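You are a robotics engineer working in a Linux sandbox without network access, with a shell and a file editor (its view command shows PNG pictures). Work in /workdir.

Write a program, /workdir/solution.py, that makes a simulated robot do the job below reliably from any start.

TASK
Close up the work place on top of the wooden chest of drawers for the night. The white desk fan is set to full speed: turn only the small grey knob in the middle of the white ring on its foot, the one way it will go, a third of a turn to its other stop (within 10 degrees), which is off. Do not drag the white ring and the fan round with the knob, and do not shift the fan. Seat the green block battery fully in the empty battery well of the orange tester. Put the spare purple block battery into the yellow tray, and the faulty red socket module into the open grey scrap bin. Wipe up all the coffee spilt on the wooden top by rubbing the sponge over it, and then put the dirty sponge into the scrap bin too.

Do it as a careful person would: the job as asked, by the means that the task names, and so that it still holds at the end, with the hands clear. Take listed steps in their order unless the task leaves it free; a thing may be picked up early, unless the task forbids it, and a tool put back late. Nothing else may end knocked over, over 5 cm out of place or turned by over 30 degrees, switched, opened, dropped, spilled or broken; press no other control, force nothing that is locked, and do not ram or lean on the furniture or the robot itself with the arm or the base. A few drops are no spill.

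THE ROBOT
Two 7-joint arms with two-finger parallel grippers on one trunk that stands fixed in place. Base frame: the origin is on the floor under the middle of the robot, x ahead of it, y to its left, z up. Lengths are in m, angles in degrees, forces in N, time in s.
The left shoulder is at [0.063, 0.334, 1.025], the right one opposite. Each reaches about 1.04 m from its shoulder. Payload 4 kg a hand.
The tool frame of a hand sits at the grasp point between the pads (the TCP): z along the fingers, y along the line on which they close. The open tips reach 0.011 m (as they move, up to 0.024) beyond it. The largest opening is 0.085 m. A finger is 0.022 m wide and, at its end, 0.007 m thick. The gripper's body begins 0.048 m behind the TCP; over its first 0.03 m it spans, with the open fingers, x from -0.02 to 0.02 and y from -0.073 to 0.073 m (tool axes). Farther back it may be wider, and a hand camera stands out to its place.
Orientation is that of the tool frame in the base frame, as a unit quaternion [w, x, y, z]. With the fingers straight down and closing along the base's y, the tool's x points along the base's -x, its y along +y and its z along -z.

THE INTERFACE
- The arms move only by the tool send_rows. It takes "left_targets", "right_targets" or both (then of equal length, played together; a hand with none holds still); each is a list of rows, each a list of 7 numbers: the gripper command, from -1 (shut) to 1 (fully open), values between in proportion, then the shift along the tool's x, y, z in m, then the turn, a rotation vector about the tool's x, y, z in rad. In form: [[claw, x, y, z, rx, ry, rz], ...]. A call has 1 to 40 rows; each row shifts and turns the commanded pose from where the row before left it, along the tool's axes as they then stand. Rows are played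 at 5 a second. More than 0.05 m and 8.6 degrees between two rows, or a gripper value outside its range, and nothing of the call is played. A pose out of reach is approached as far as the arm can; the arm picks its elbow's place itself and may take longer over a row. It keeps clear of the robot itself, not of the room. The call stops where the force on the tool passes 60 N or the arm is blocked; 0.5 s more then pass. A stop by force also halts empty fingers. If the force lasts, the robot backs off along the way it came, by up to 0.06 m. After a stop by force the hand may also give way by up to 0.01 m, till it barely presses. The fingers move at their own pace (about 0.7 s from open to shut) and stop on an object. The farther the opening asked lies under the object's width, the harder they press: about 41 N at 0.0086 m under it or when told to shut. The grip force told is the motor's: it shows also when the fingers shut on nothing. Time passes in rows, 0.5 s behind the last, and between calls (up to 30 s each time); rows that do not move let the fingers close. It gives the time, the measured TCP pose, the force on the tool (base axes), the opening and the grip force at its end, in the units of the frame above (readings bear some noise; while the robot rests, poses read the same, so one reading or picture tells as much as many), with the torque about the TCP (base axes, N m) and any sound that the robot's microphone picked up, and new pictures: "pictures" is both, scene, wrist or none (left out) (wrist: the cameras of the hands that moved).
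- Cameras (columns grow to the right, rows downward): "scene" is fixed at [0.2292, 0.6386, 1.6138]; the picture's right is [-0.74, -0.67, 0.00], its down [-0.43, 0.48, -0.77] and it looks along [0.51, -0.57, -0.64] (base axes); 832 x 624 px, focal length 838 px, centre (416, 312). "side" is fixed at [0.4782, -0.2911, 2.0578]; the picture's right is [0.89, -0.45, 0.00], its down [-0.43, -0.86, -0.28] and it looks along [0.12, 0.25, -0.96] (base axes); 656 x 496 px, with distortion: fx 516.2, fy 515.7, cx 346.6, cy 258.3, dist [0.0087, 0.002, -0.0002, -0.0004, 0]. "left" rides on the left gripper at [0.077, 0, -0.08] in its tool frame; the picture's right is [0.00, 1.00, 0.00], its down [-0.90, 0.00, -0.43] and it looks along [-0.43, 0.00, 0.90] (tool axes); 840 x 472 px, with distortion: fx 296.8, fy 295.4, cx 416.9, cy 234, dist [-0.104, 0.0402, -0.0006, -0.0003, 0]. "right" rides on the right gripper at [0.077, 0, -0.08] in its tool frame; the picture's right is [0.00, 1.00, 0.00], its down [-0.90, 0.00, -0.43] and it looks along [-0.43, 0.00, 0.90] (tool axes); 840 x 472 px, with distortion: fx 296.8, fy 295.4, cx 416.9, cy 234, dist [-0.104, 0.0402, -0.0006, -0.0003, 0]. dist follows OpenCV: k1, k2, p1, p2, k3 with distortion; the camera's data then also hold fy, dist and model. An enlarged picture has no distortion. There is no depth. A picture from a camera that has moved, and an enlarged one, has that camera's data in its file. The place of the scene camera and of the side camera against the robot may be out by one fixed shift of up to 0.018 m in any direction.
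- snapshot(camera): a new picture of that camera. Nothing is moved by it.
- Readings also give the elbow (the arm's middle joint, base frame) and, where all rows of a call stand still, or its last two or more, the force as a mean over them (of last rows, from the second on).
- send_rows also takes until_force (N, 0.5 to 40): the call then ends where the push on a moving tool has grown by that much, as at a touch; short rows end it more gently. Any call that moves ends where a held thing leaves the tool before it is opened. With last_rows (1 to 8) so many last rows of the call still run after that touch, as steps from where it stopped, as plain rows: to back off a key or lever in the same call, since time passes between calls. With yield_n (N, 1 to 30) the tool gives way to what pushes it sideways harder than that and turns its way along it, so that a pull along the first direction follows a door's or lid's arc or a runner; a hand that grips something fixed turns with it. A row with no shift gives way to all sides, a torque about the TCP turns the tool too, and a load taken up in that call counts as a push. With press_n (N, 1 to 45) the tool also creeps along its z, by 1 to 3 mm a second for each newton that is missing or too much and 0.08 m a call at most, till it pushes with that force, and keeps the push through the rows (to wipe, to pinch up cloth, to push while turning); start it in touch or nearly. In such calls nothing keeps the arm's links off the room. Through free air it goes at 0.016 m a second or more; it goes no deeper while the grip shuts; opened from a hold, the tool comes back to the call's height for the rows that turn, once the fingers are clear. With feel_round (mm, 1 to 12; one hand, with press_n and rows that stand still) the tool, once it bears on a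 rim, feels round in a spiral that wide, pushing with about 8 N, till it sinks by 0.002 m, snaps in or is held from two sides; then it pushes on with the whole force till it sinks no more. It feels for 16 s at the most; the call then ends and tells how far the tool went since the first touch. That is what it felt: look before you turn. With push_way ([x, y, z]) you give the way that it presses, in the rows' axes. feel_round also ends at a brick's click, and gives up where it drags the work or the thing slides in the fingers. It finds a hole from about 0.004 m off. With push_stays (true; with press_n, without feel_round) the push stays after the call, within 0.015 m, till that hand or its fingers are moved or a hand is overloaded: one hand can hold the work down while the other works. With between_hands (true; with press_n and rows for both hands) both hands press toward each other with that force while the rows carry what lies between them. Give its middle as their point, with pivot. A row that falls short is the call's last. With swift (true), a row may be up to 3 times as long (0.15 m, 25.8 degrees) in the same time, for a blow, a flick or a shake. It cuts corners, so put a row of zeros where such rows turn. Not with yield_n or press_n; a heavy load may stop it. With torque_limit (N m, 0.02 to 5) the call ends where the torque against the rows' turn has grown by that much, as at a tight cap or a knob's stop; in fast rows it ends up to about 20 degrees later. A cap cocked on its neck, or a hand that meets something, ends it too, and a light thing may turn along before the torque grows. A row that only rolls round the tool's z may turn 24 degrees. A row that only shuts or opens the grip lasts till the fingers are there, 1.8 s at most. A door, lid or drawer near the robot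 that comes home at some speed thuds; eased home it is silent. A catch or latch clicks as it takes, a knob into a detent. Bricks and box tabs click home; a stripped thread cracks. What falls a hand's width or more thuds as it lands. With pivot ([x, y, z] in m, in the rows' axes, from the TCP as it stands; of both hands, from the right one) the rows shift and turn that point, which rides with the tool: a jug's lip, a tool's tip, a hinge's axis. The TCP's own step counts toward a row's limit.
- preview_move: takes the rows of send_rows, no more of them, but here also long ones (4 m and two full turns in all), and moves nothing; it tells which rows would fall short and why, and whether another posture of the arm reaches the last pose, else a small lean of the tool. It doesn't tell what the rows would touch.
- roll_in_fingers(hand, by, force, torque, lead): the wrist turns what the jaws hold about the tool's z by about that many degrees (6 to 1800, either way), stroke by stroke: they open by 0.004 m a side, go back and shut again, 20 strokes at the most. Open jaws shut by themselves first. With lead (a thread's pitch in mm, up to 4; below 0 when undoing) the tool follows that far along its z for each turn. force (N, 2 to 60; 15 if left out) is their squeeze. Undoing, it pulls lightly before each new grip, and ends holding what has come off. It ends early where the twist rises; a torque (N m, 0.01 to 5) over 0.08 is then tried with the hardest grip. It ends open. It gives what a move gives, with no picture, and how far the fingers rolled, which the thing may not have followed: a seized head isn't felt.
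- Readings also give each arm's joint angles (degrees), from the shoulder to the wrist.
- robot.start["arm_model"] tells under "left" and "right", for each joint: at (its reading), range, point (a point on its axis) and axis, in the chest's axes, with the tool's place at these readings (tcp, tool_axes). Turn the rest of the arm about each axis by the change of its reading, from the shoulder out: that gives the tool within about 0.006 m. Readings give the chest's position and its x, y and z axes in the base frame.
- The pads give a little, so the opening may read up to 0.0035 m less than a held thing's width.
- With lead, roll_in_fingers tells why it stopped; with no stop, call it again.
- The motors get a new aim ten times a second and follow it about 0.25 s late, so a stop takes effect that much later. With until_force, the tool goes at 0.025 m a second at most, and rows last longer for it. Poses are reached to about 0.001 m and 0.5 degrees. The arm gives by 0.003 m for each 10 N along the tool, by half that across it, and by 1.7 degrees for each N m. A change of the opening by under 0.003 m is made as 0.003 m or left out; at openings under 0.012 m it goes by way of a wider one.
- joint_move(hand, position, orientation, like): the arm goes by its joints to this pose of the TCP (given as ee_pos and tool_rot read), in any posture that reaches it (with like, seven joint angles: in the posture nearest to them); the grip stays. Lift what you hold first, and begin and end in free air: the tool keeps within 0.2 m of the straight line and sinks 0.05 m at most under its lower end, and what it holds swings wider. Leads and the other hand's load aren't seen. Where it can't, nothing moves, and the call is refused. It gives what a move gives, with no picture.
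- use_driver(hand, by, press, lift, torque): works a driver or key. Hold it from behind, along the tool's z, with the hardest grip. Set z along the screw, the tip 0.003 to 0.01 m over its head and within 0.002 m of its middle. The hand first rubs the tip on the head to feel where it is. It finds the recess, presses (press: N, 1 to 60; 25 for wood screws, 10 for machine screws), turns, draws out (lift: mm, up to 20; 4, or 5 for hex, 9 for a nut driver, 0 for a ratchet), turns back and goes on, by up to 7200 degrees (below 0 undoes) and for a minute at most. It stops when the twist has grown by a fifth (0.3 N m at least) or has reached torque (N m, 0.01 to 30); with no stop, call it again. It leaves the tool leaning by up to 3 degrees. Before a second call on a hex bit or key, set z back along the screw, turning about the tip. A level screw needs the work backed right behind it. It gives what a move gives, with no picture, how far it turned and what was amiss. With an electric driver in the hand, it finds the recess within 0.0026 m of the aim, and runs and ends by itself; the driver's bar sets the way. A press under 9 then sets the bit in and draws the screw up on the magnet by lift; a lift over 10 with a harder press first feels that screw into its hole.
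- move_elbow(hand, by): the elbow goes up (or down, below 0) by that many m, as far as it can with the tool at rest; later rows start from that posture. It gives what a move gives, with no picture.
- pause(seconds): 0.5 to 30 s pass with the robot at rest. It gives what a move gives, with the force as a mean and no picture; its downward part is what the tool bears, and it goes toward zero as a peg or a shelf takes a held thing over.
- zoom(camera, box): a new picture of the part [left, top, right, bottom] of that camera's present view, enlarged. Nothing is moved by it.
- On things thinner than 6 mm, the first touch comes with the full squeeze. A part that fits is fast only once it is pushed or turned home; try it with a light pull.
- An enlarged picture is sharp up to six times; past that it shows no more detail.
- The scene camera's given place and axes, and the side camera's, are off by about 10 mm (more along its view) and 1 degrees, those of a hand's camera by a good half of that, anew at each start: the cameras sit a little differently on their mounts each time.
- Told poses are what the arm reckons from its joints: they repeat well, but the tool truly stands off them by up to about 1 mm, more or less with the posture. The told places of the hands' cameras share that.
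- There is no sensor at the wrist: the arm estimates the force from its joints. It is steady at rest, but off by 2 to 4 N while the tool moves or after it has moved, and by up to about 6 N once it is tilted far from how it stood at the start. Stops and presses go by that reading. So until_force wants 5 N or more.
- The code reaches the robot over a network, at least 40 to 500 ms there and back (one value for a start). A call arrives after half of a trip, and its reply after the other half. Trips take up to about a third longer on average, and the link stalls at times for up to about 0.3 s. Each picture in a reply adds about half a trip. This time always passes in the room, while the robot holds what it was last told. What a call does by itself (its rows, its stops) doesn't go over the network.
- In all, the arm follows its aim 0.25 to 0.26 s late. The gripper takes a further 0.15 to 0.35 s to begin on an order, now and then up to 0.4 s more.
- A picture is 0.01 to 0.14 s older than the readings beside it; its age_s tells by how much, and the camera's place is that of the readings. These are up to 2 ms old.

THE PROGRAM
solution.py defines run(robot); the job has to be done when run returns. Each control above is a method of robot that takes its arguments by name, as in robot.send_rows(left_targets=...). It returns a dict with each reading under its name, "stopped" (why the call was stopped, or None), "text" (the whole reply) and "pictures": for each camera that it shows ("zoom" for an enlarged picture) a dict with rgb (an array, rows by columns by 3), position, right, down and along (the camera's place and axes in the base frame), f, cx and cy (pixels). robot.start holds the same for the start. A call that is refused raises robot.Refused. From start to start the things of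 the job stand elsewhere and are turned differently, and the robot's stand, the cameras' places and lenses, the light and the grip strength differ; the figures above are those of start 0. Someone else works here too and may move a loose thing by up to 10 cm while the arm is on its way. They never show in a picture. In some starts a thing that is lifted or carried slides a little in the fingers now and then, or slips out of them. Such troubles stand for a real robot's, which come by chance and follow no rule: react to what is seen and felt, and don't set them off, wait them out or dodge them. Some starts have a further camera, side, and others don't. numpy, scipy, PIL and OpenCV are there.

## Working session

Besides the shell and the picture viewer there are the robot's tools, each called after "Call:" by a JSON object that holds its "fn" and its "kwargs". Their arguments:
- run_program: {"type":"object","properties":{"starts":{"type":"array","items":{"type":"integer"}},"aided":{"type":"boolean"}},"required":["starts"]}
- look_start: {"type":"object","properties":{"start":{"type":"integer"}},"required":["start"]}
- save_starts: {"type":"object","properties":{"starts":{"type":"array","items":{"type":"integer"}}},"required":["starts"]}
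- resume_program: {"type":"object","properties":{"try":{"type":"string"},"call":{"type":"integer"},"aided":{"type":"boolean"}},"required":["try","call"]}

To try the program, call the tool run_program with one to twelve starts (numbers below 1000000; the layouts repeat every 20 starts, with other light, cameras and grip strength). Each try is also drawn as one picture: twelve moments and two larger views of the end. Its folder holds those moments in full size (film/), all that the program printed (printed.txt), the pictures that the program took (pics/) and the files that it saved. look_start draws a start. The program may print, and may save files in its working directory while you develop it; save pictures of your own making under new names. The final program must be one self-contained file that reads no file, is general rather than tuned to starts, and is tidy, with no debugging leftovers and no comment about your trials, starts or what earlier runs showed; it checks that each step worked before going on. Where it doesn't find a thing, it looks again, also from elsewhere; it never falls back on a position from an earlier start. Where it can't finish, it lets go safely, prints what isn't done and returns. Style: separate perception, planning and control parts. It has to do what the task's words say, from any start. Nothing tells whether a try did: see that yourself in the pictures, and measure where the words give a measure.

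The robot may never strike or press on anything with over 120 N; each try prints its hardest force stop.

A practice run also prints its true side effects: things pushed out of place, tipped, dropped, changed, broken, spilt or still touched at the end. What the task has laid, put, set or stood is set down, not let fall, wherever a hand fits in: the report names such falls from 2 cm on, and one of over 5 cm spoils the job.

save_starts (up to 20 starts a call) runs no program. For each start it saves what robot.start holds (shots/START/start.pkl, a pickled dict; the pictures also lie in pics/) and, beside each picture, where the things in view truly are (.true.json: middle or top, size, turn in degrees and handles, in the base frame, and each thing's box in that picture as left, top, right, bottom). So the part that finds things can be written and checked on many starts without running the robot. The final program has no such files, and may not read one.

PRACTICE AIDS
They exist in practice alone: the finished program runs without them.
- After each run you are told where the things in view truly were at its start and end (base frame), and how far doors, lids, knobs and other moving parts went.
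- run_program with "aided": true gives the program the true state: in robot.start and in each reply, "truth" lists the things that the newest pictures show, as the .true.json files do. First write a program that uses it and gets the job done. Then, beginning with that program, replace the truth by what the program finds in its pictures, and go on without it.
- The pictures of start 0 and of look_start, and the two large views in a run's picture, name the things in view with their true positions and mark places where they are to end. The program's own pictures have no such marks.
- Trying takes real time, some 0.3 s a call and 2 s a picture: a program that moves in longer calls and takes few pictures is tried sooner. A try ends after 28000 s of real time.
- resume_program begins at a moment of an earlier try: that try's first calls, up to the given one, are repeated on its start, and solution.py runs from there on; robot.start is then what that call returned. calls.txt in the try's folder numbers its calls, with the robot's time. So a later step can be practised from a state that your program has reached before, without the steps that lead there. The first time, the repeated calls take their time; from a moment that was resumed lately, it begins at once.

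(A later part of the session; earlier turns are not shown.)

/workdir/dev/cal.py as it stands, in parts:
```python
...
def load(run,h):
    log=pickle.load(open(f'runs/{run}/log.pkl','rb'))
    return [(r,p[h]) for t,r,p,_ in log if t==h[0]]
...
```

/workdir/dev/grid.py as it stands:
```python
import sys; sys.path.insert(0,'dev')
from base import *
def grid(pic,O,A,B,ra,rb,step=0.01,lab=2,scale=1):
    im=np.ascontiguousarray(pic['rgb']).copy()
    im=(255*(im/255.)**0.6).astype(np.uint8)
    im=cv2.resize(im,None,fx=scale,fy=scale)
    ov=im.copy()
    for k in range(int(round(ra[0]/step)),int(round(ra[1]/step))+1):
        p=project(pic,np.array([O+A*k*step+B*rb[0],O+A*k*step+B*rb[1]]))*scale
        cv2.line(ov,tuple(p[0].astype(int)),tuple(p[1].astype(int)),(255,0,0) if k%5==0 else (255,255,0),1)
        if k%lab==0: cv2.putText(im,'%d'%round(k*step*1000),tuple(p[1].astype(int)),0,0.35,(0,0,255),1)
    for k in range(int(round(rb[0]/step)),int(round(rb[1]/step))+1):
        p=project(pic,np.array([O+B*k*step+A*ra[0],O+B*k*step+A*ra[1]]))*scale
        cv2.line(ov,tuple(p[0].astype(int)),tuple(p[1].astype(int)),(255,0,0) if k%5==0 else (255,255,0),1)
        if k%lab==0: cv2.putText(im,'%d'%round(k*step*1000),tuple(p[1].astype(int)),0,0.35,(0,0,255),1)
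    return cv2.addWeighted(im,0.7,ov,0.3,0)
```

View /workdir/view/m.png

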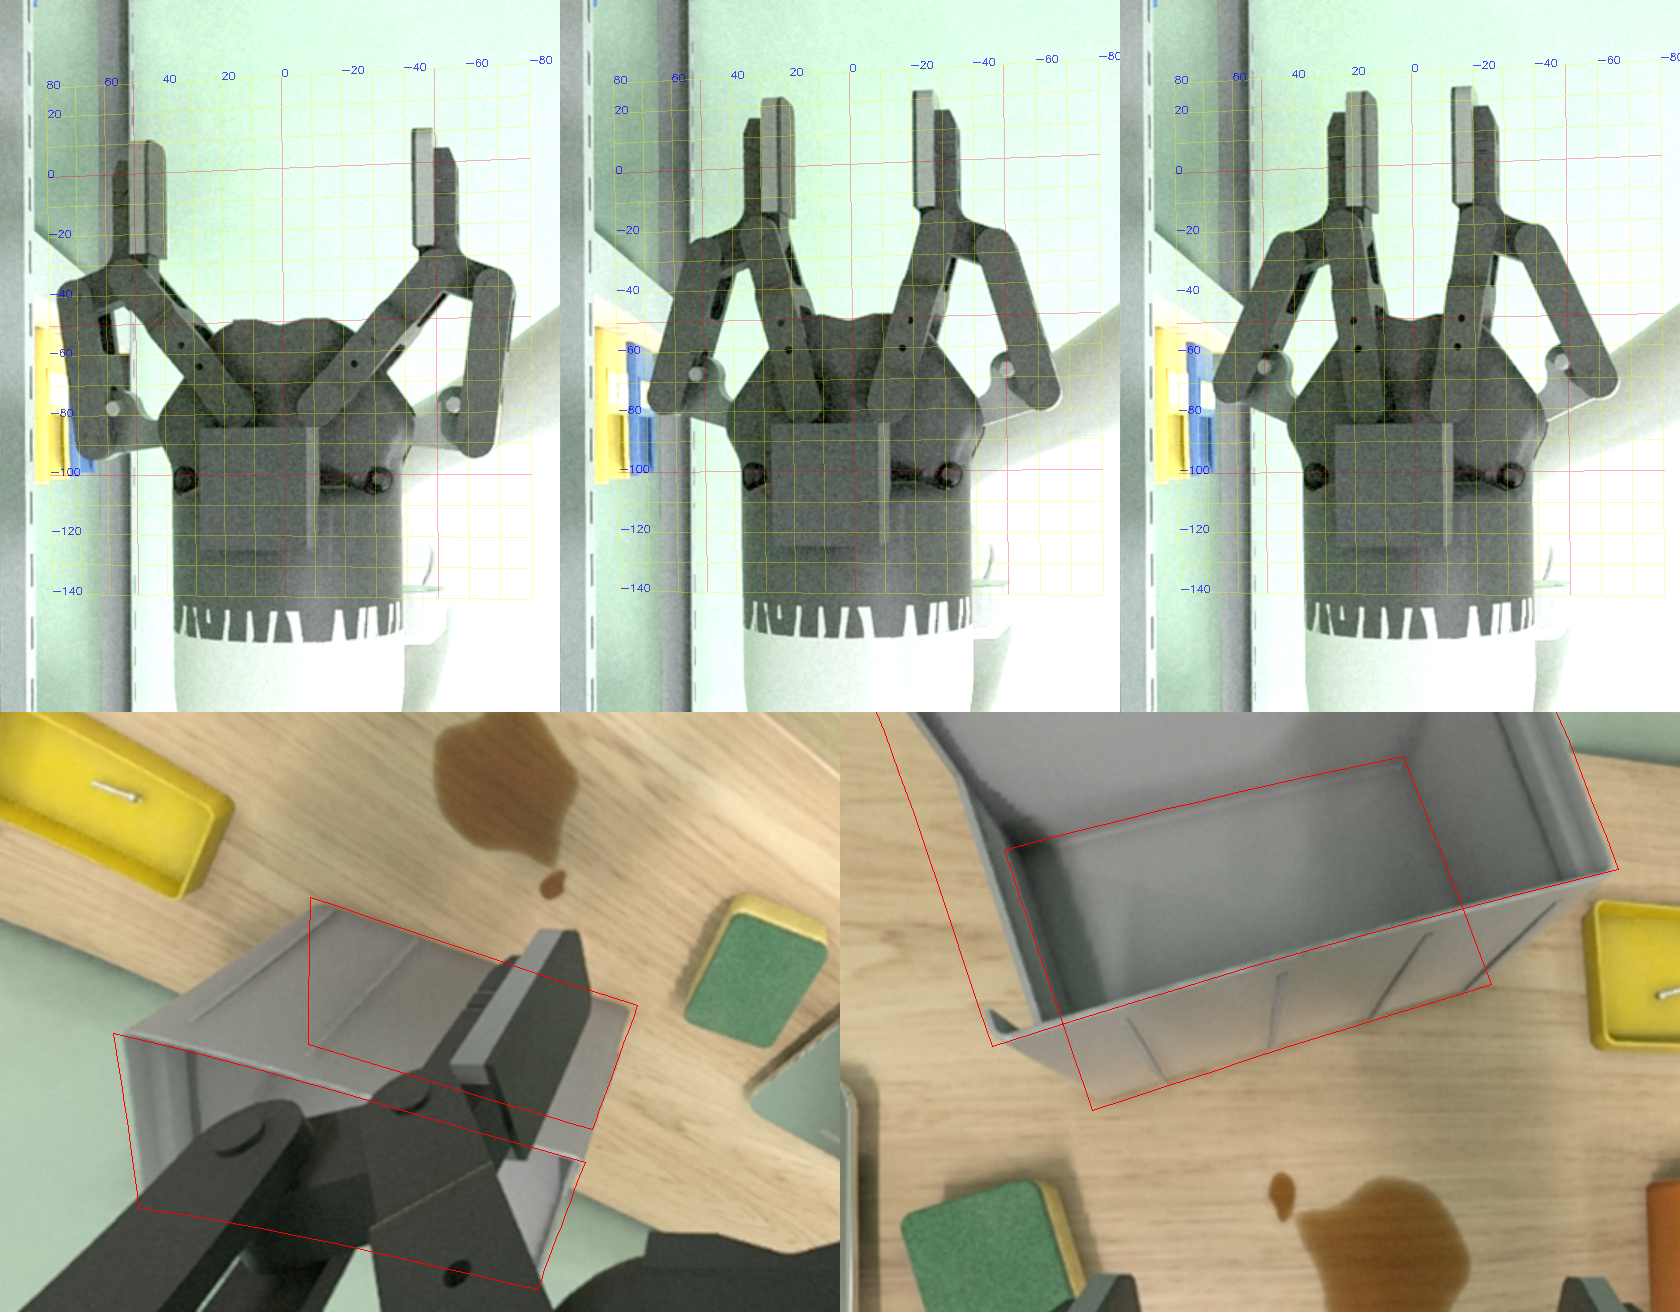

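```bash
cd /workdir; ls; ls dev runs; cat dev/base.py
```

```text
dev
log.txt
pics
runs
shots
solution.py
start0
view
dev:
arm.py
base.py
cal.py
cal2.py
cal_005_start0_left.pkl
cal_005_start0_right.pkl
cal_005_start6_left.pkl
cal_005_start6_right.pkl
e1.py
e2.py
e3.py
e4.py
e5.py
e6.py
g1.py
g2.py
g3.py
g4.py
g5.py
g6.py
grid.py
mont.py
summ.py

runs:
002_start0
003_start0
004_start0
004_start3
004_start6
005_start0
005_start6
006_start0
007_start0
008_start0
import numpy as np, cv2, pickle, time
from scipy.spatial.transform import Rotation as Rot

def quat_R(q): return Rot.from_quat([q[1],q[2],q[3],q[0]]).as_matrix()
def R_quat(R):
    q=Rot.from_matrix(R).as_quat(); return [float(q[3]),float(q[0]),float(q[1]),float(q[2])]
DOWN=np.diag([-1.,1.,-1.])
def Rz(a): return Rot.from_euler('z',a,degrees=True).as_matrix()
def Ry(a): return Rot.from_euler('y',a,degrees=True).as_matrix()
def orient(yaw,tilt=0): return Rz(yaw)@Ry(-tilt)@DOWN
def project(pic,P):
    d=np.atleast_2d(P)-pic['position']
    x=d@pic['right']/(d@pic['along']); y=d@pic['down']/(d@pic['along'])
    if 'dist' in pic:
        k1,k2,p1,p2,k3=pic['dist']; r2=x*x+y*y; s=1+k1*r2+k2*r2*r2+k3*r2**3
        x,y=x*s+2*p1*x*y+p2*(r2+2*x*x), y*s+p1*(r2+2*y*y)+2*p2*x*y
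    return np.stack([pic['f']*x+pic['cx'],pic.get('fy',pic['f'])*y+pic['cy']],-1)
class Bot:
    def __init__(s,robot):
        s.r=robot; s.last=dict(robot.start); s.claw={'left':1.,'right':1.}
    def pose(s,h): return np.array(s.last[h+'_ee_pos']),quat_R(s.last[h+'_tool_rot'])
    def rows(s,h,p,R,step=0.04,ang=8.0,claw=None,p0=None,R0=None):
        if p0 is None: p0,R0=s.pose(h)
        rv=Rot.from_matrix(R0.T@R).as_rotvec(); d=np.array(p)-p0
        n=int(max(1,np.ceil(np.linalg.norm(d)/step),np.ceil(np.degrees(np.linalg.norm(rv))/ang)))
        if claw is not None: s.claw[h]=claw
        out=[];Rc=R0
        for i in range(n):
            out.append([s.claw[h]]+list(map(float,Rc.T@d/n))+list(map(float,rv/n))); Rc=Rc@Rot.from_rotvec(rv/n).as_matrix()
        return out
    def send(s,h,rows,**k):
        for i in range(0,len(rows),40):
            rep=s.r.send_rows(**{h+'_targets':rows[i:i+40]},**k); s.last.update(rep)
            if rep['stopped']: print('STOP',rep['stopped']); break
        return rep
    def move(s,h,p,R,step=0.04,claw=None,**k):
        rep=s.send(h,s.rows(h,p,R,step,claw=claw),**k)
        q,Q=s.pose(h)
        print(h,'to',np.round(p,4),'err mm',np.round((q-p)*1000,1),'deg',round(np.degrees(Rot.from_matrix(Q.T@R).magnitude()),2),rep[h+'_joint angles'],rep[h+'_wrist_force'],rep[h+'_gripper_width'],rep['clock'])
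        return rep
    def zoom_at(s,cam,pic,P,half,asp=1.0):
        u,v=project(pic,np.array(P))[0]
        return s.r.zoom(camera=cam,box=[int(u-half*asp),int(v-half),int(u+half*asp),int(v+half)])
def pose_R(yaw,lean=0.,toward=0.):
    a=np.radians(toward)
    return Rot.from_rotvec(np.radians(lean)*np.array([np.sin(a),-np.cos(a),0])).as_matrix()@Rz(yaw)@DOWN
def joints(h,p,R,swivel=0.,flip=False):
    s=1 if h=='right' else -1
    S=np.array([0.06,-0.33*s,1.0247]); W=np.array(p)-0.3095*R[:,2]; d=np.linalg.norm(W-S); n=(W-S)/d
    a,b=0.4208,0.3143
    c=(a*a+d*d-b*b)/(2*a*d)
    assert c<1,('far',p,d)
    up=np.array([0,0,1.])-n[2]*n; up/=np.linalg.norm(up); up=Rot.from_rotvec(n*np.radians(swivel)).apply(up)
    u=c*n+np.sqrt(1-c*c)*up; f=(W-S-a*u)/b
    y=np.cross(u,f); y/=np.linalg.norm(y)
    e1=Rot.from_matrix(np.c_[np.cross(y,u),y,u]).as_euler('ZYZ',degrees=True)
    e2=Rot.from_matrix(np.c_[np.cross(y,f),y,f].T@R@np.diag([-1,-1,1])).as_euler('ZYZ',degrees=True)
    if flip: e2=np.array([e2[0]+180,-e2[1],e2[2]+180])
    q=np.array([s*e1[0],e1[1],-s*e1[2],np.degrees(np.arccos(u@f)),-s*e2[0],e2[1],-s*e2[2]])
    return (q+180)%360-180
def jm(b,h,p,R,swivel=0,flip=False):
    q=joints(h,p,R,swivel,flip)
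    rep=b.r.joint_move(hand=h,position=list(map(float,p)),orientation=R_quat(R),like=list(map(float,q))); b.last.update(rep)
    t,Q=b.pose(h)
    print('jm',h,np.round(q),rep[h+'_joint angles'],np.round((t-p)*1000,1),rep['clock'],rep['stopped'])
    return rep
def split_R(R):
    z=R[:,2]; ax=np.cross([0,0,-1.],z); n=np.linalg.norm(ax)
    v=ax/max(n,1e-9)*np.arctan2(n,-z[2])
    Y=Rot.from_rotvec(v).as_matrix().T@R@DOWN
    return v,np.degrees(np.arctan2(Y[1,0],Y[0,0]))
def path_rows(b,h,poses,claw=None):
    p0,R0=b.pose(h); out=[]
    if claw is not None: b.claw[h]=claw
    for p,R in poses:
        out.append([b.claw[h]]+list(map(float,R0.T@(p-p0)))+list(map(float,Rot.from_matrix(R0.T@R).as_rotvec()))); p0,R0=p,R
    return out
def travel(b,h,p,R,step=0.04,claw=None,**k):
    s=1 if h=='right' else -1
    p=np.array(p,float); p0,R0=b.pose(h); v0,y0=split_R(R0); v1,y1=split_R(R)
    az=lambda p,R:np.degrees(np.arctan2(p[1]-0.31*R[1,2]+0.33*s,p[0]-0.31*R[0,2]-0.06))
    near=lambda y,ref:ref+(y-ref+180)%360-180
    y0=near(y0,az(p0,R0)+180+s*b.last[h+'_joint angles'][6]); y1=near(y1,az(p,R)+180+s*joints(h,p,R)[6])
    n=int(max(1,np.ceil(np.linalg.norm(p-p0)/step),np.ceil((abs(y1-y0)+np.degrees(np.linalg.norm(v1-v0)))/8.3)))
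    poses=[(p0+(p-p0)*t,Rot.from_rotvec(v0+(v1-v0)*t).as_matrix()@Rz(y0+(y1-y0)*t)@DOWN) for t in np.arange(1,n+1)/n]
    rep=b.send(h,path_rows(b,h,poses,claw),**k); t,Q=b.pose(h)
    print('tr',h,np.round(joints(h,p,R)),rep[h+'_joint angles'],np.round((t-p)*1000,1),round(np.degrees(Rot.from_matrix(Q.T@R).magnitude()),2),rep['clock'],rep['stopped'])
    return rep
def go(b,h,p,yaw,lean=0,toward=0,step=0.04,claw=None,**k):
    s=1 if h=='right' else -1
    p=np.array(p,float); p0,R0=b.pose(h); v0,y0=split_R(R0); R=pose_R(yaw,lean,toward); v1,_=split_R(R)
    if not hasattr(b,'yaw'): b.yaw={}
    ref=b.yaw.get(h,np.degrees(np.arctan2(p0[1]+0.33*s,p0[0]-0.06))+180+s*b.last[h+'_joint angles'][6])
    y0=ref+(y0-ref+180)%360-180; y1=yaw; b.yaw[h]=yaw
    n=int(max(1,np.ceil(np.linalg.norm(p-p0)/step),np.ceil((abs(y1-y0)+np.degrees(np.linalg.norm(v1-v0)))/8.3)))
    poses=[(p0+(p-p0)*t,Rot.from_rotvec(v0+(v1-v0)*t).as_matrix()@Rz(y0+(y1-y0)*t)@DOWN) for t in np.arange(1,n+1)/n]
    rep=b.send(h,path_rows(b,h,poses,claw),**k); return tell(b,h,rep,p,R)
LOG=open('log.txt','w')
def tell(b,h,rep,p=None,R=None):
    t,Q=b.pose(h)
    print(h[0],rep['clock'],t,np.round(rep[h+'_joint angles']).astype(int),'' if p is None else (np.round((t-p)*1000,1),round(float(np.degrees(Rot.from_matrix(Q.T@R).magnitude())),2)),rep[h+'_wrist_force'],rep[h+'_wrist_torque'],rep[h+'_gripper_width'],rep[h+'_grip_force'],rep['stopped'] or '',[l for l in rep['text'].split('\n') if 'sound' in l or 'heard' in l or ':' not in l] or '',file=LOG,flush=True)
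    return rep
def say(*a): print(*a,file=LOG,flush=True)
def claw_of(w): return float(np.clip(w/0.04265-1,-1,1))
def grip(b,h,w,n=1,**k):
    b.claw[h]=claw_of(w); return tell(b,h,b.send(h,[[b.claw[h],0,0,0,0,0,0]]*n,**k))
def thing(rep,name,k=0): 
    t=[t for t in rep['truth'] if t['name']==name]
    return t[k] if len(t)>k else None
```

```bash
cd /workdir; cat dev/cal.py dev/cal2.py dev/mont.py; cat shots/0/pics/000_scene.true.json | head -c 6000
```

```text
from grid import *
from scipy.optimize import least_squares
from PIL import Image
import sys
def unproj(pic,uv):
    K=np.array([[pic['f'],0,pic['cx']],[0,pic.get('fy',pic['f']),pic['cy']],[0,0,1]])
    x=cv2.undistortPointsIter(np.asarray(uv,float).reshape(-1,1,2),K,np.array(pic.get('dist',np.zeros(5))),None,None,(3,20,1e-6)).reshape(-1,2)
    return np.c_[x,np.ones(len(x))]
def axes(p): return Rot.from_matrix(np.c_[p['right'],p['down'],p['along']]).as_matrix()
RES=0.0008; X0,Y0=0.48,-0.45
def ortho(p,z=0.84):
    xs=np.arange(X0,1.08,RES); ys=np.arange(Y0,0.6,RES)
    P=np.stack(np.meshgrid(xs,ys,indexing='ij')+(np.full((len(xs),len(ys)),z),),-1).reshape(-1,3)
    uv=project(p,P).reshape(len(xs),len(ys),2).astype(np.float32)
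    d=P-p['position']; ok=((d@p['along'])/np.linalg.norm(d,axis=1)>0.5).reshape(len(xs),len(ys))
    ok&=(uv[...,0]>2)&(uv[...,0]<837)&(uv[...,1]>2)&(uv[...,1]<469)&((uv[...,1]<275)|((abs(uv[...,0]-420)<90)&(uv[...,1]<450)))
    ok&=(np.linalg.norm(d,axis=1)<0.5).reshape(ok.shape)
    im=cv2.remap(p['rgb'],uv[...,0],uv[...,1],cv2.INTER_CUBIC)
    return im,ok,uv
def feats(p):
    im,ok,uv=ortho(p)
    g=np.log(cv2.cvtColor(im,cv2.COLOR_RGB2GRAY).astype(np.float32)+10)
    g=cv2.GaussianBlur(g,(0,0),1.0)-cv2.GaussianBlur(g,(0,0),8)
    return g,cv2.erode(ok.astype(np.uint8),np.ones((41,41))),uv,im
def match(A,B,half=18,reach=22):
    ga,oa,ua,_=A; gb,ob,ub,_=B
    m=oa&ob; m[:half+reach+1]=0;m[-half-reach-1:]=0;m[:,:half+reach+1]=0;m[:,-half-reach-1:]=0
    pts=cv2.goodFeaturesToTrack(np.clip(ga,-0.08,0.08),200,0.02,14,mask=m,blockSize=15)
    out=[]
    if pts is None: return np.zeros((0,5))
    for c,r in pts.reshape(-1,2).astype(int):
        s=cv2.matchTemplate(gb[r-half-reach:r+half+reach+1,c-half-reach:c+half+reach+1],ga[r-half:r+half+1,c-half:c+half+1],cv2.TM_CCOEFF_NORMED)
        i,j=np.unravel_index(s.argmax(),s.shape)
        if s[i,j]<0.7 or min(i,j)<1 or max(i,j)>2*reach-1: continue
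        n=s[i-1:i+2,j-1:j+2]; g=np.array([n[2,1]-n[0,1],n[1,2]-n[1,0]])/2
        H=np.array([[n[2,1]+n[0,1]-2*n[1,1],(n[2,2]+n[0,0]-n[0,2]-n[2,0])/4],[0,n[1,2]+n[1,0]-2*n[1,1]]]); H[1,0]=H[0,1]
        d=-np.linalg.solve(H,g)
        if abs(d).max()>1: continue
        rb,cb=r+i-reach+d[0],c+j-reach+d[1]
        vb=project(B[3][1],np.array([X0+rb*RES,Y0+cb*RES,0.84]))[0] if 0 else [cv2.getRectSubPix(np.ascontiguousarray(ub[int(rb)-1:int(rb)+3,int(cb)-1:int(cb)+3,k]),(1,1),(cb-int(cb)+1,rb-int(rb)+1))[0,0] for k in (0,1)]
        out.append([*ua[r,c],*vb,s[i,j]])
    return np.array(out).reshape(-1,5)
def load(run,h):
    log=pickle.load(open(f'runs/{run}/log.pkl','rb'))
    return [(r,p[h]) for t,r,p,_ in log if t==h[0]]
def matches(V):
    F=[feats(p) for r,p in V]; M={}
    for i in range(len(V)):
        for j in range(i+1,len(V)):
            m=match(F[i],F[j])
            if len(m)>5: M[i,j]=(unproj(V[i][1],m[:,:2]),unproj(V[j][1],m[:,2:4]))
    return M
CAM_P=np.array([0.077,0,-0.08]); CAM_R=Rot.from_matrix(np.c_[[0,1,0],[-0.9028,0,-0.43],[-0.43,0,0.9028]]).as_matrix()
def solve(V,M,h,mode,free=False,use=None,fixz=None):
    base=[]
    for r,p in V:
        C=axes(p)
        if mode=='cam': base.append((p['position'],C))
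        elif mode=='tcp': base.append((np.array(r[h+'_ee_pos'])+C@CAM_R.T@CAM_P,C))
        elif mode=='tcpq': R=quat_R(r[h+'_tool_rot']); base.append((np.array(r[h+'_ee_pos'])+R@CAM_P,R@CAM_R))
    def res(x):
        P=[(o+C@x[:3]+(x[7+6*k:10+6*k] if free else 0),C@Rot.from_rotvec(x[3:6]+(x[10+6*k:13+6*k] if free else 0)).as_matrix()) for k,(o,C) in enumerate(base)]
        out=[]; z=0.84+x[6] if fixz is None else fixz
        for (i,j),(a,b) in M.items():
            if use and not(i in use and j in use): continue
            q=[]
            for k,u in((i,a),(j,b)):
                d=u@P[k][1].T; q.append(P[k][0][:2]+d[:,:2]*((z-P[k][0][2])/d[:,2:]))
            out.append((q[0]-q[1]).ravel()*1000)
        if free: out.append((x[7:].reshape(-1,6)/[.0005,.0005,.0005,.001,.001,.001]).ravel()*0.3)
        return np.concatenate(out)
    x=np.zeros(7+6*len(V)*free)
    for sc in (3,1,0.4): x=least_squares(res,x,loss='cauchy',f_scale=sc,x_scale=0.001).x
    r=res(x)
    print(mode,free,use,'t(tool) mm',np.round(CAM_R@x[:3]*1000,2),'rot',np.round(np.degrees(x[3:6]),2),'z',round(0.84+x[6],4),'n',len(r)//2,'med',np.round(np.median(abs(r)),3))
    if free: print(np.round(x[7:].reshape(-1,6)*[1000,1000,1000,57.3,57.3,57.3],2))
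    return x
if __name__=='__main__':
  for run in ('005_start0','005_start6'):
    for h in ('right','left'):
        V=load(run,h); t=time.time(); M=matches(V); print(run,h,time.time()-t,{k:len(v[0]) for k,v in M.items()})
        for mode in('cam','tcp','tcpq'): solve(V,M,h,mode)
        x=solve(V,M,h,'cam',True)
        if h=='right': print(np.round([ (np.array(r[h+'_ee_pos'])+axes(p)@CAM_R.T@CAM_P-p['position'])*1000 for r,p in V],1))
        pickle.dump((V,M,x),open(f'dev/cal_{run}_{h}.pkl','wb'))
from cal import *
def solve2(V,M,h,fixz=None,sp=.0004,sr=.0012,use=None,verbose=False):
    base=[(np.array(r[h+'_ee_pos'])+axes(p)@CAM_R.T@CAM_P,axes(p)) for r,p in V]
    def poses(x): return [(o+C@x[:3]+x[7+6*k:10+6*k],Rot.from_rotvec(x[10+6*k:13+6*k]).as_matrix()@C@Rot.from_rotvec(x[3:6]).as_matrix()) for k,(o,C) in enumerate(base)]
    def res(x):
        P=poses(x)
        out=[]; z=0.84+x[6] if fixz is None else fixz
        for (i,j),(a,b) in M.items():
            if use and not(i in use and j in use): continue
            q=[]
            for k,u in((i,a),(j,b)):
                d=u@P[k][1].T; q.append(P[k][0][:2]+d[:,:2]*((z-P[k][0][2])/d[:,2:]))
            out.append((q[0]-q[1])/(P[i][0][2]+P[j][0][2]-2*z)*0.5*1000)
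        return np.concatenate(out)
    x=np.zeros(7+6*len(V))
    for sc in (5,2,1,0.5,0.3):
        w=1/(1+(np.linalg.norm(res(x),axis=1)/sc)**2)
        x=least_squares(lambda x:np.r_[(res(x)*w[:,None]).ravel()/0.3,(x[7:].reshape(-1,6)/[sp,sp,sp,sr,sr,sr]).ravel(),x[:7]/0.02],x,x_scale=0.001,max_nfev=4).x
    print(use,'t(tool) mm',np.round(CAM_R@x[:3]*1000,2),'rot',np.round(np.degrees(x[3:6]),2),'z',round(0.84+x[6],4),'med',np.round(np.median(abs(res(x))),3))
    if verbose: print(np.round(x[7:].reshape(-1,6)*[1000,1000,1000,57.3,57.3,57.3],2))
    return x,poses(x)
if __name__=='__main__':
  np.set_printoptions(suppress=True)
  ims=[]
  for run in ('005_start0','005_start6'):
    for h in ('right','left'):
        V,M,_=pickle.load(open(f'dev/cal_{run}_{h}.pkl','rb')); print(run,h)
        x,_=solve2(V,M,h,verbose=run=='005_start0')
        x,_=solve2(V,M,h,fixz=0.84)
        for use in ([0,3,5],[1,2,4],[0,2,3,5]): solve2(V,M,h,use=use)
        p=dict(V[1][1]); C=CAM_R@Rot.from_rotvec(x[3:6]).as_matrix(); p.update(position=CAM_P+CAM_R@x[:3],right=C[:,0],down=C[:,1],along=C[:,2])
        im=(255*(p['rgb']/255.)**0.6).astype(np.uint8); S=4
        im=cv2.resize(im,None,fx=S,fy=S,interpolation=cv2.INTER_CUBIC)
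        for sy in(-1,1):
            q=np.array([[.011,.0427*sy,.011],[-.011,.0427*sy,.011],[-.011,.0427*sy,-.0265],[.011,.0427*sy,-.0265],[.011,.0427*sy,.011],[.011,.0497*sy,.011],[.011,.0497*sy,-.0265]])
            cv2.polylines(im,[np.round((project(p,q)+0.5)*S-0.5).astype(np.int32)],False,(255,0,0),1)
        ims.append(np.hstack([im[270*S:430*S,220*S:325*S],im[270*S:430*S,515*S:620*S]]))
  Image.fromarray(np.vstack([np.hstack(ims[:2]),np.hstack(ims[2:])])).save('view/m.png')
import sys
from PIL import Image, ImageDraw
def mont(files,out,cols=2,w=832):
    ims=[Image.open(f).convert('RGB') for f in files]
    ims=[i.resize((w,int(i.height*w/i.width)),Image.LANCZOS) for i in ims]
    rows=[ims[i:i+cols] for i in range(0,len(ims),cols)]
    H=sum(max(i.height for i in r) for r in rows)
    m=Image.new('RGB',(w*cols,H)); y=0;k=0
    for r in rows:
        for j,i in enumerate(r):
            m.paste(i,(j*w,y)); ImageDraw.Draw(m).text((j*w+3,y+3),'/'.join(files[k].split('/')[-3:]).replace('pics/',''),fill=(255,255,0)); k+=1
        y+=max(i.height for i in r)
    m.save(out)
if __name__=='__main__':
    mont(sys.argv[4:],sys.argv[1],int(sys.argv[2]),int(sys.argv[3]))
{"time_s": 0.0, "things": [{"name": "desk fan speed dial", "centre": [0.697, -0.413, 0.887], "handles": [[0.697, -0.413, 0.886]], "moves": "turns", "axis": [0.0, 0.0, -1.0], "pivot": [0.697, -0.413, 0.876], "now": 120.0, "shut_open": [0.0, 120.0], "box": [623, 213, 646, 234]}, {"name": "block battery", "centre": [0.578, -0.325, 0.848], "size": [0.048, 0.026, 0.017], "yaw": 152.0, "tilt": 0, "foot_top_z": [0.84, 0.857], "box": [654, 286, 687, 315]}, {"name": "battery well", "top": [0.681, -0.115, 0.86], "size": [0.05, 0.03], "yaw": 180.0}, {"name": "block battery", "centre": [0.761, -0.237, 0.848], "size": [0.048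, 0.026, 0.017], "yaw": 14.0, "tilt": 0, "foot_top_z": [0.84, 0.857], "box": [515, 264, 550, 289]}, {"name": "parts tray", "centre": [0.84, -0.07, 0.848], "size": [0.12, 0.09, 0.016], "yaw": -90.0, "tilt": 0, "foot_top_z": [0.84, 0.856], "box": [373, 272, 470, 342]}, {"name": "socket module", "centre": [0.596, 0.055, 0.849], "size": [0.045, 0.022, 0.019], "yaw": -31.0, "tilt": 0, "foot_top_z": [0.84, 0.859], "box": [488, 418, 518, 456]}, {"name": "scrap bin", "centre": [0.868, 0.187, 0.902], "size": [0.15, 0.235, 0.125], "yaw": -162.0, "tilt": 0, "foot_top_z": [0.84, 0.965], "handles": [[0.833, 0.296, 0.905]], "box": [155, 255, 363, 471]}, {"name": "sponge", "centre": [0.671, 0.314, 0.856], "corners": [[0.636, 0.273, 0.843], [0.722, 0.297, 0.843], [0.706, 0.354, 0.843], [0.62, 0.331, 0.857]], "top_z": 0.872, "box": [251, 487, 354, 577]}, {"name": "tester switch", "centre": [0.624, -0.074, 0.881], "moves": "slides", "axis": [-1.0, 0.0, 0.0], "now": 0.0, "shut_open": [0.0, 0.016], "box": [541, 347, 555, 362]}]}
```

View /workdir/start0/pics/000_scene.png

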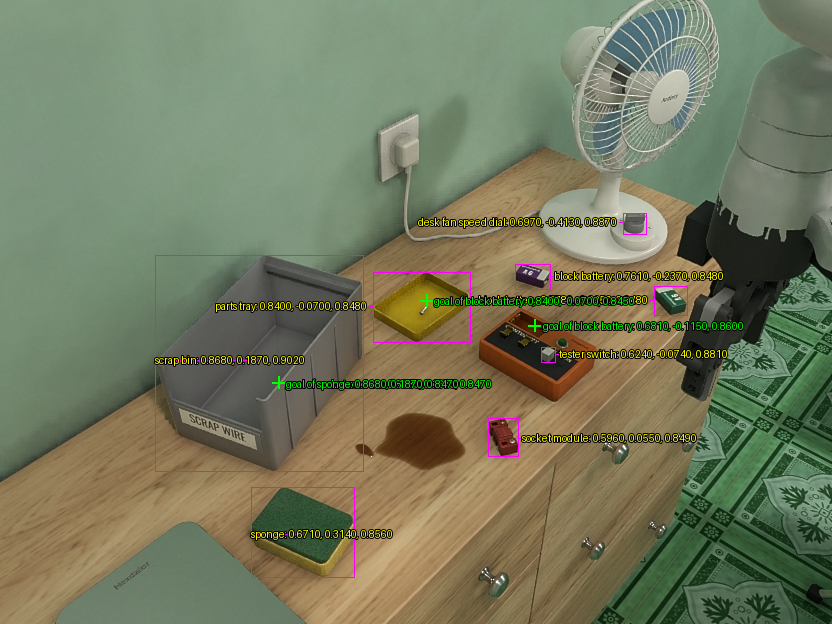

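```bash
cd /workdir; cat > dev/lay.py <<'E'
import json,glob,pickle
for s in range(20):
    T={}
    for f in sorted(glob.glob(f'shots/{s}/pics/*.true.json')):
        for t in json.load(open(f))['things']:
            k=(t['name'],tuple(t.get('centre',t.get('top'))))
            T[k]=t
    st=pickle.load(open(f'shots/{s}/start.pkl','rb'))
    o=[]
    for (n,c),t in sorted(T.items()):
        if n in('tester switch','battery well'): continue
        o.append(f"{n.split()[-1][:4]}({c[0]:.2f},{c[1]:.2f},{t.get('yaw','')})".replace('.0)',')').replace(',)',')'))
    print(s,' '.join(o),list(st['pictures']))
E
python3 dev/lay.py; ls runs/005_start0/pics | head -50; cat dev/e3.py
```

```text
0 batt(0.58,-0.33,152) batt(0.76,-0.24,14) dial(0.70,-0.41) tray(0.84,-0.07,-90) bin(0.87,0.19,-162) modu(0.60,0.06,-31) spon(0.67,0.31) ['scene', 'right', 'left', 'side']
1 batt(0.62,-0.22,-5) batt(0.68,-0.06,89) dial(0.70,-0.46) tray(0.84,-0.12,-90) bin(0.86,0.10,105) modu(0.60,-0.03,168) spon(0.60,0.19) ['scene', 'right', 'left', 'side']
2 batt(0.62,-0.37,-159) batt(0.78,-0.24,-23) dial(0.75,-0.41) tray(0.89,-0.07,-90) bin(0.92,0.14,4) modu(0.61,0.06,-114) spon(0.63,0.27) ['scene', 'right', 'left', 'side']
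3 batt(0.58,-0.35,107) batt(0.73,-0.22,-91) test(0.65,-0.09,180) dial(0.70,-0.41) tray(0.84,-0.07,-90) bin(0.92,0.13,179) modu(0.80,-0.21,-90) spon(0.69,0.25) ['scene', 'right', 'left', 'side']
4 batt(0.58,-0.23,175) batt(0.66,-0.20,170) test(0.65,-0.09,180) dial(0.70,-0.41) tray(0.84,-0.07,-90) bin(0.86,0.14,-98) modu(0.68,0.03,-158) spon(0.58,0.28) ['scene', 'right', 'left', 'side']
5 batt(0.59,-0.26,76) batt(0.59,-0.16,-137) test(0.65,-0.04,180) dial(0.70,-0.36) tray(0.84,-0.02,-90) bin(0.85,0.25,-25) modu(0.62,0.08,-177) spon(0.66,0.30) ['scene', 'right', 'left', 'side']
6 batt(0.61,-0.24,-55) batt(0.61,-0.35,5) dial(0.75,-0.41) tray(0.89,-0.07,-90) bin(0.96,0.16,177) modu(0.76,-0.20,77) spon(0.66,0.29) ['scene', 'right', 'left', 'side']
7 batt(0.73,-0.01,6) batt(0.80,-0.23,-121) dial(0.70,-0.41) tray(0.84,-0.07,-90) bin(0.90,0.17,-170) modu(0.66,-0.00,32) spon(0.63,0.31) ['scene', 'right', 'left', 'side']
8 batt(0.66,-0.23,-17) batt(0.78,-0.22,128) dial(0.70,-0.41) tray(0.84,-0.07,-90) bin(0.87,0.16,-81) modu(0.74,-0.14,81) spon(0.62,0.32) ['scene', 'right', 'left', 'side']
9 batt(0.64,-0.13,117) batt(0.76,-0.18,24) test(0.65,-0.04,180) dial(0.70,-0.36) tray(0.84,-0.02,-90) bin(0.83,0.27,-176) modu(0.57,0.09,-80) spon(0.60,0.28) ['scene', 'right', 'left', 'side']
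10 batt(0.62,-0.38,-53) batt(0.63,0.01,98) dial(0.75,-0.41) tray(0.89,-0.07,-90) bin(0.93,0.21,180) modu(0.81,0.15,-151) spon(0.64,0.26) ['scene', 'right', 'left', 'side']
11 batt(0.59,-0.37,77) batt(0.63,0.00,103) dial(0.70,-0.41) butt(0.58,0.41) tray(0.84,-0.07,-90) bin(0.88,0.13,174) modu(0.58,-0.00,-125) spon(0.65,0.24) ['scene', 'right', 'left', 'side']
12 batt(0.56,-0.37,-15) batt(0.68,-0.26,154) dial(0.70,-0.46) tray(0.84,-0.12,-90) bin(0.92,0.14,0) modu(0.76,-0.06,53) spon(0.67,0.20) ['scene', 'right', 'left', 'side']
13 batt(0.67,-0.17,-19) batt(0.74,-0.19,-18) test(0.65,-0.04,180) fan(0.77,-0.38,-105) dial(0.70,-0.36) vane(0.72,-0.37) tray(0.84,-0.02,-90) bin(0.87,0.23,-6) modu(0.66,0.08,106) spon(0.69,0.36) ['scene', 'right', 'left', 'side']
14 batt(0.62,-0.29,-155) batt(0.73,-0.23,-4) dial(0.75,-0.41) tray(0.89,-0.07,-90) bin(0.95,0.28,-11) modu(0.70,0.03,118) spon(0.67,0.32) ['scene', 'right', 'left', 'side']
15 batt(0.56,-0.38,-86) batt(0.74,-0.22,168) dial(0.70,-0.41) tray(0.84,-0.07,-90) bin(0.85,0.17,-13) modu(0.60,0.18,106) spon(0.69,0.29) ['scene', 'right', 'left', 'side']
16 batt(0.58,-0.29,-99) batt(0.70,-0.21,9) test(0.65,-0.09,180) dial(0.70,-0.41) vane(0.72,-0.42) tray(0.84,-0.07,-90) bin(0.89,0.22,3) modu(0.84,0.04,44) spon(0.67,0.29) ['scene', 'right', 'left', 'side']
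17 batt(0.56,-0.36,66) batt(0.59,-0.29,-103) test(0.65,-0.09,180) dial(0.70,-0.41) tray(0.84,-0.07,-90) bin(0.88,0.14,-173) modu(0.57,0.07,-32) spon(0.62,0.28) ['scene', 'right', 'left', 'side']
18 batt(0.60,-0.28,-121) batt(0.68,-0.26,49) dial(0.70,-0.46) tray(0.84,-0.12,-90) bin(0.81,0.13,1) modu(0.75,-0.14,89) spon(0.62,0.26) ['scene', 'right', 'left', 'side']
19 batt(0.57,-0.32,-153) batt(0.63,-0.25,88) dial(0.70,-0.46) tray(0.84,-0.12,-90) bin(0.91,0.22,-5) modu(0.95,-0.03,142) spon(0.63,0.24) ['scene', 'right', 'left', 'side']
000_left.json
000_left.png
000_right.json
000_right.png
000_scene.json
000_scene.png
000_side.json
000_side.png
005_right.json
005_right.png
007_right.json
007_right.png
010_right.json
010_right.png
013_right.json
013_right.png
015_right.json
015_right.png
018_right.json
018_right.png
020_right.json
020_right.png
023_right.json
023_right.png
026_left.json
026_left.png
029_left.json
029_left.png
032_left.json
032_left.png
034_left.json
034_left.png
037_left.json
037_left.png
039_left.json
039_left.png
042_left.json
042_left.png
043_zoom.json
043_zoom.png
044_zoom.json
044_zoom.png
def run(robot):
    b=Bot(robot)
    log=[]
    def keep(tag,rep):
        log.append((tag,{k:v for k,v in b.last.items() if k not in('pictures','truth','arm_model')},rep['pictures'],rep.get('truth')))
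        return rep
    def look(h,tag):
        r=b.send(h,[[1,0,0,0,0,0,0]],pictures='wrist')
        if h not in r['pictures']: r=robot.snapshot(camera=h)
        return keep(tag,r)['pictures'][h]
    travel(b,'left',[0.36,0.36,1.2],pose_R(90))
    travel(b,'right',[0.40,-0.25,1.15],pose_R(90))
    for p,y,l,t in (([0.55,-0.10,1.08],70,0,0),([0.62,-0.05,1.02],100,10,0),([0.68,-0.05,1.04],150,25,0),([0.68,-0.08,1.0],200,30,20),([0.66,0.0,1.06],240,25,40),([0.62,-0.02,1.02],285,15,-20),([0.56,-0.08,1.04],330,20,30),([0.52,-0.25,1.08],300,0,0)):
        travel(b,'right',p,pose_R(y,l,t)); look('right','r')
    travel(b,'right',[0.36,-0.36,1.2],pose_R(270))
    for p,y,l,t in (([0.52,0.22,1.08],40,0,0),([0.62,0.15,1.06],80,15,20),([0.68,0.15,1.06],130,25,0),([0.68,0.18,1.05],180,30,-20),([0.66,0.1,1.08],230,25,-40),([0.62,0.15,1.06],280,15,-20)):
        travel(b,'left',p,pose_R(y,l,t)); look('left','l')
    K=[t for t in robot.start['truth'] if 'dial' in t['name']][0]['centre']
    travel(b,'left',[K[0]-0.06,K[1]+0.40,1.04],pose_R(-105,50,-105))
    p=look('left','fanside')
    keep('fanzoom',b.zoom_at('left',p,[K[0],K[1],1.03],130))
    keep('knobzoom',b.zoom_at('left',p,K,40))
    pickle.dump(log,open('log.pkl','wb'))
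```

```bash
cd /workdir; python3 dev/mont.py view/m.png 3 640 runs/005_start6/pics/0{05,07,10,13,15,18,20,23}_right.png runs/005_start6/pics/0{26,29,32,34,37,39,42}_left.png 2>&1 | tail -1; ls runs/005_start6/pics | grep png | tr '\n' ' '
```

```text
FileNotFoundError: [Errno 2] No such file or directory: 'runs/005_start6/pics/007_right.png'
000_left.png 000_right.png 000_scene.png 000_side.png 005_right.png 008_right.png 010_right.png 013_right.png 015_right.png 018_right.png 020_right.png 023_right.png 027_left.png 029_left.png 032_left.png 034_left.png 037_left.png 039_left.png 042_left.png 043_zoom.png 044_zoom.png 
```

```bash
cd /workdir; python3 dev/mont.py view/m.png 3 640 runs/005_start6/pics/0{05,08,10,13,15,18,20,23}_right.png runs/005_start6/pics/0{27,29,32,34,37,39,42}_left.png
```

```text
(no output)
```

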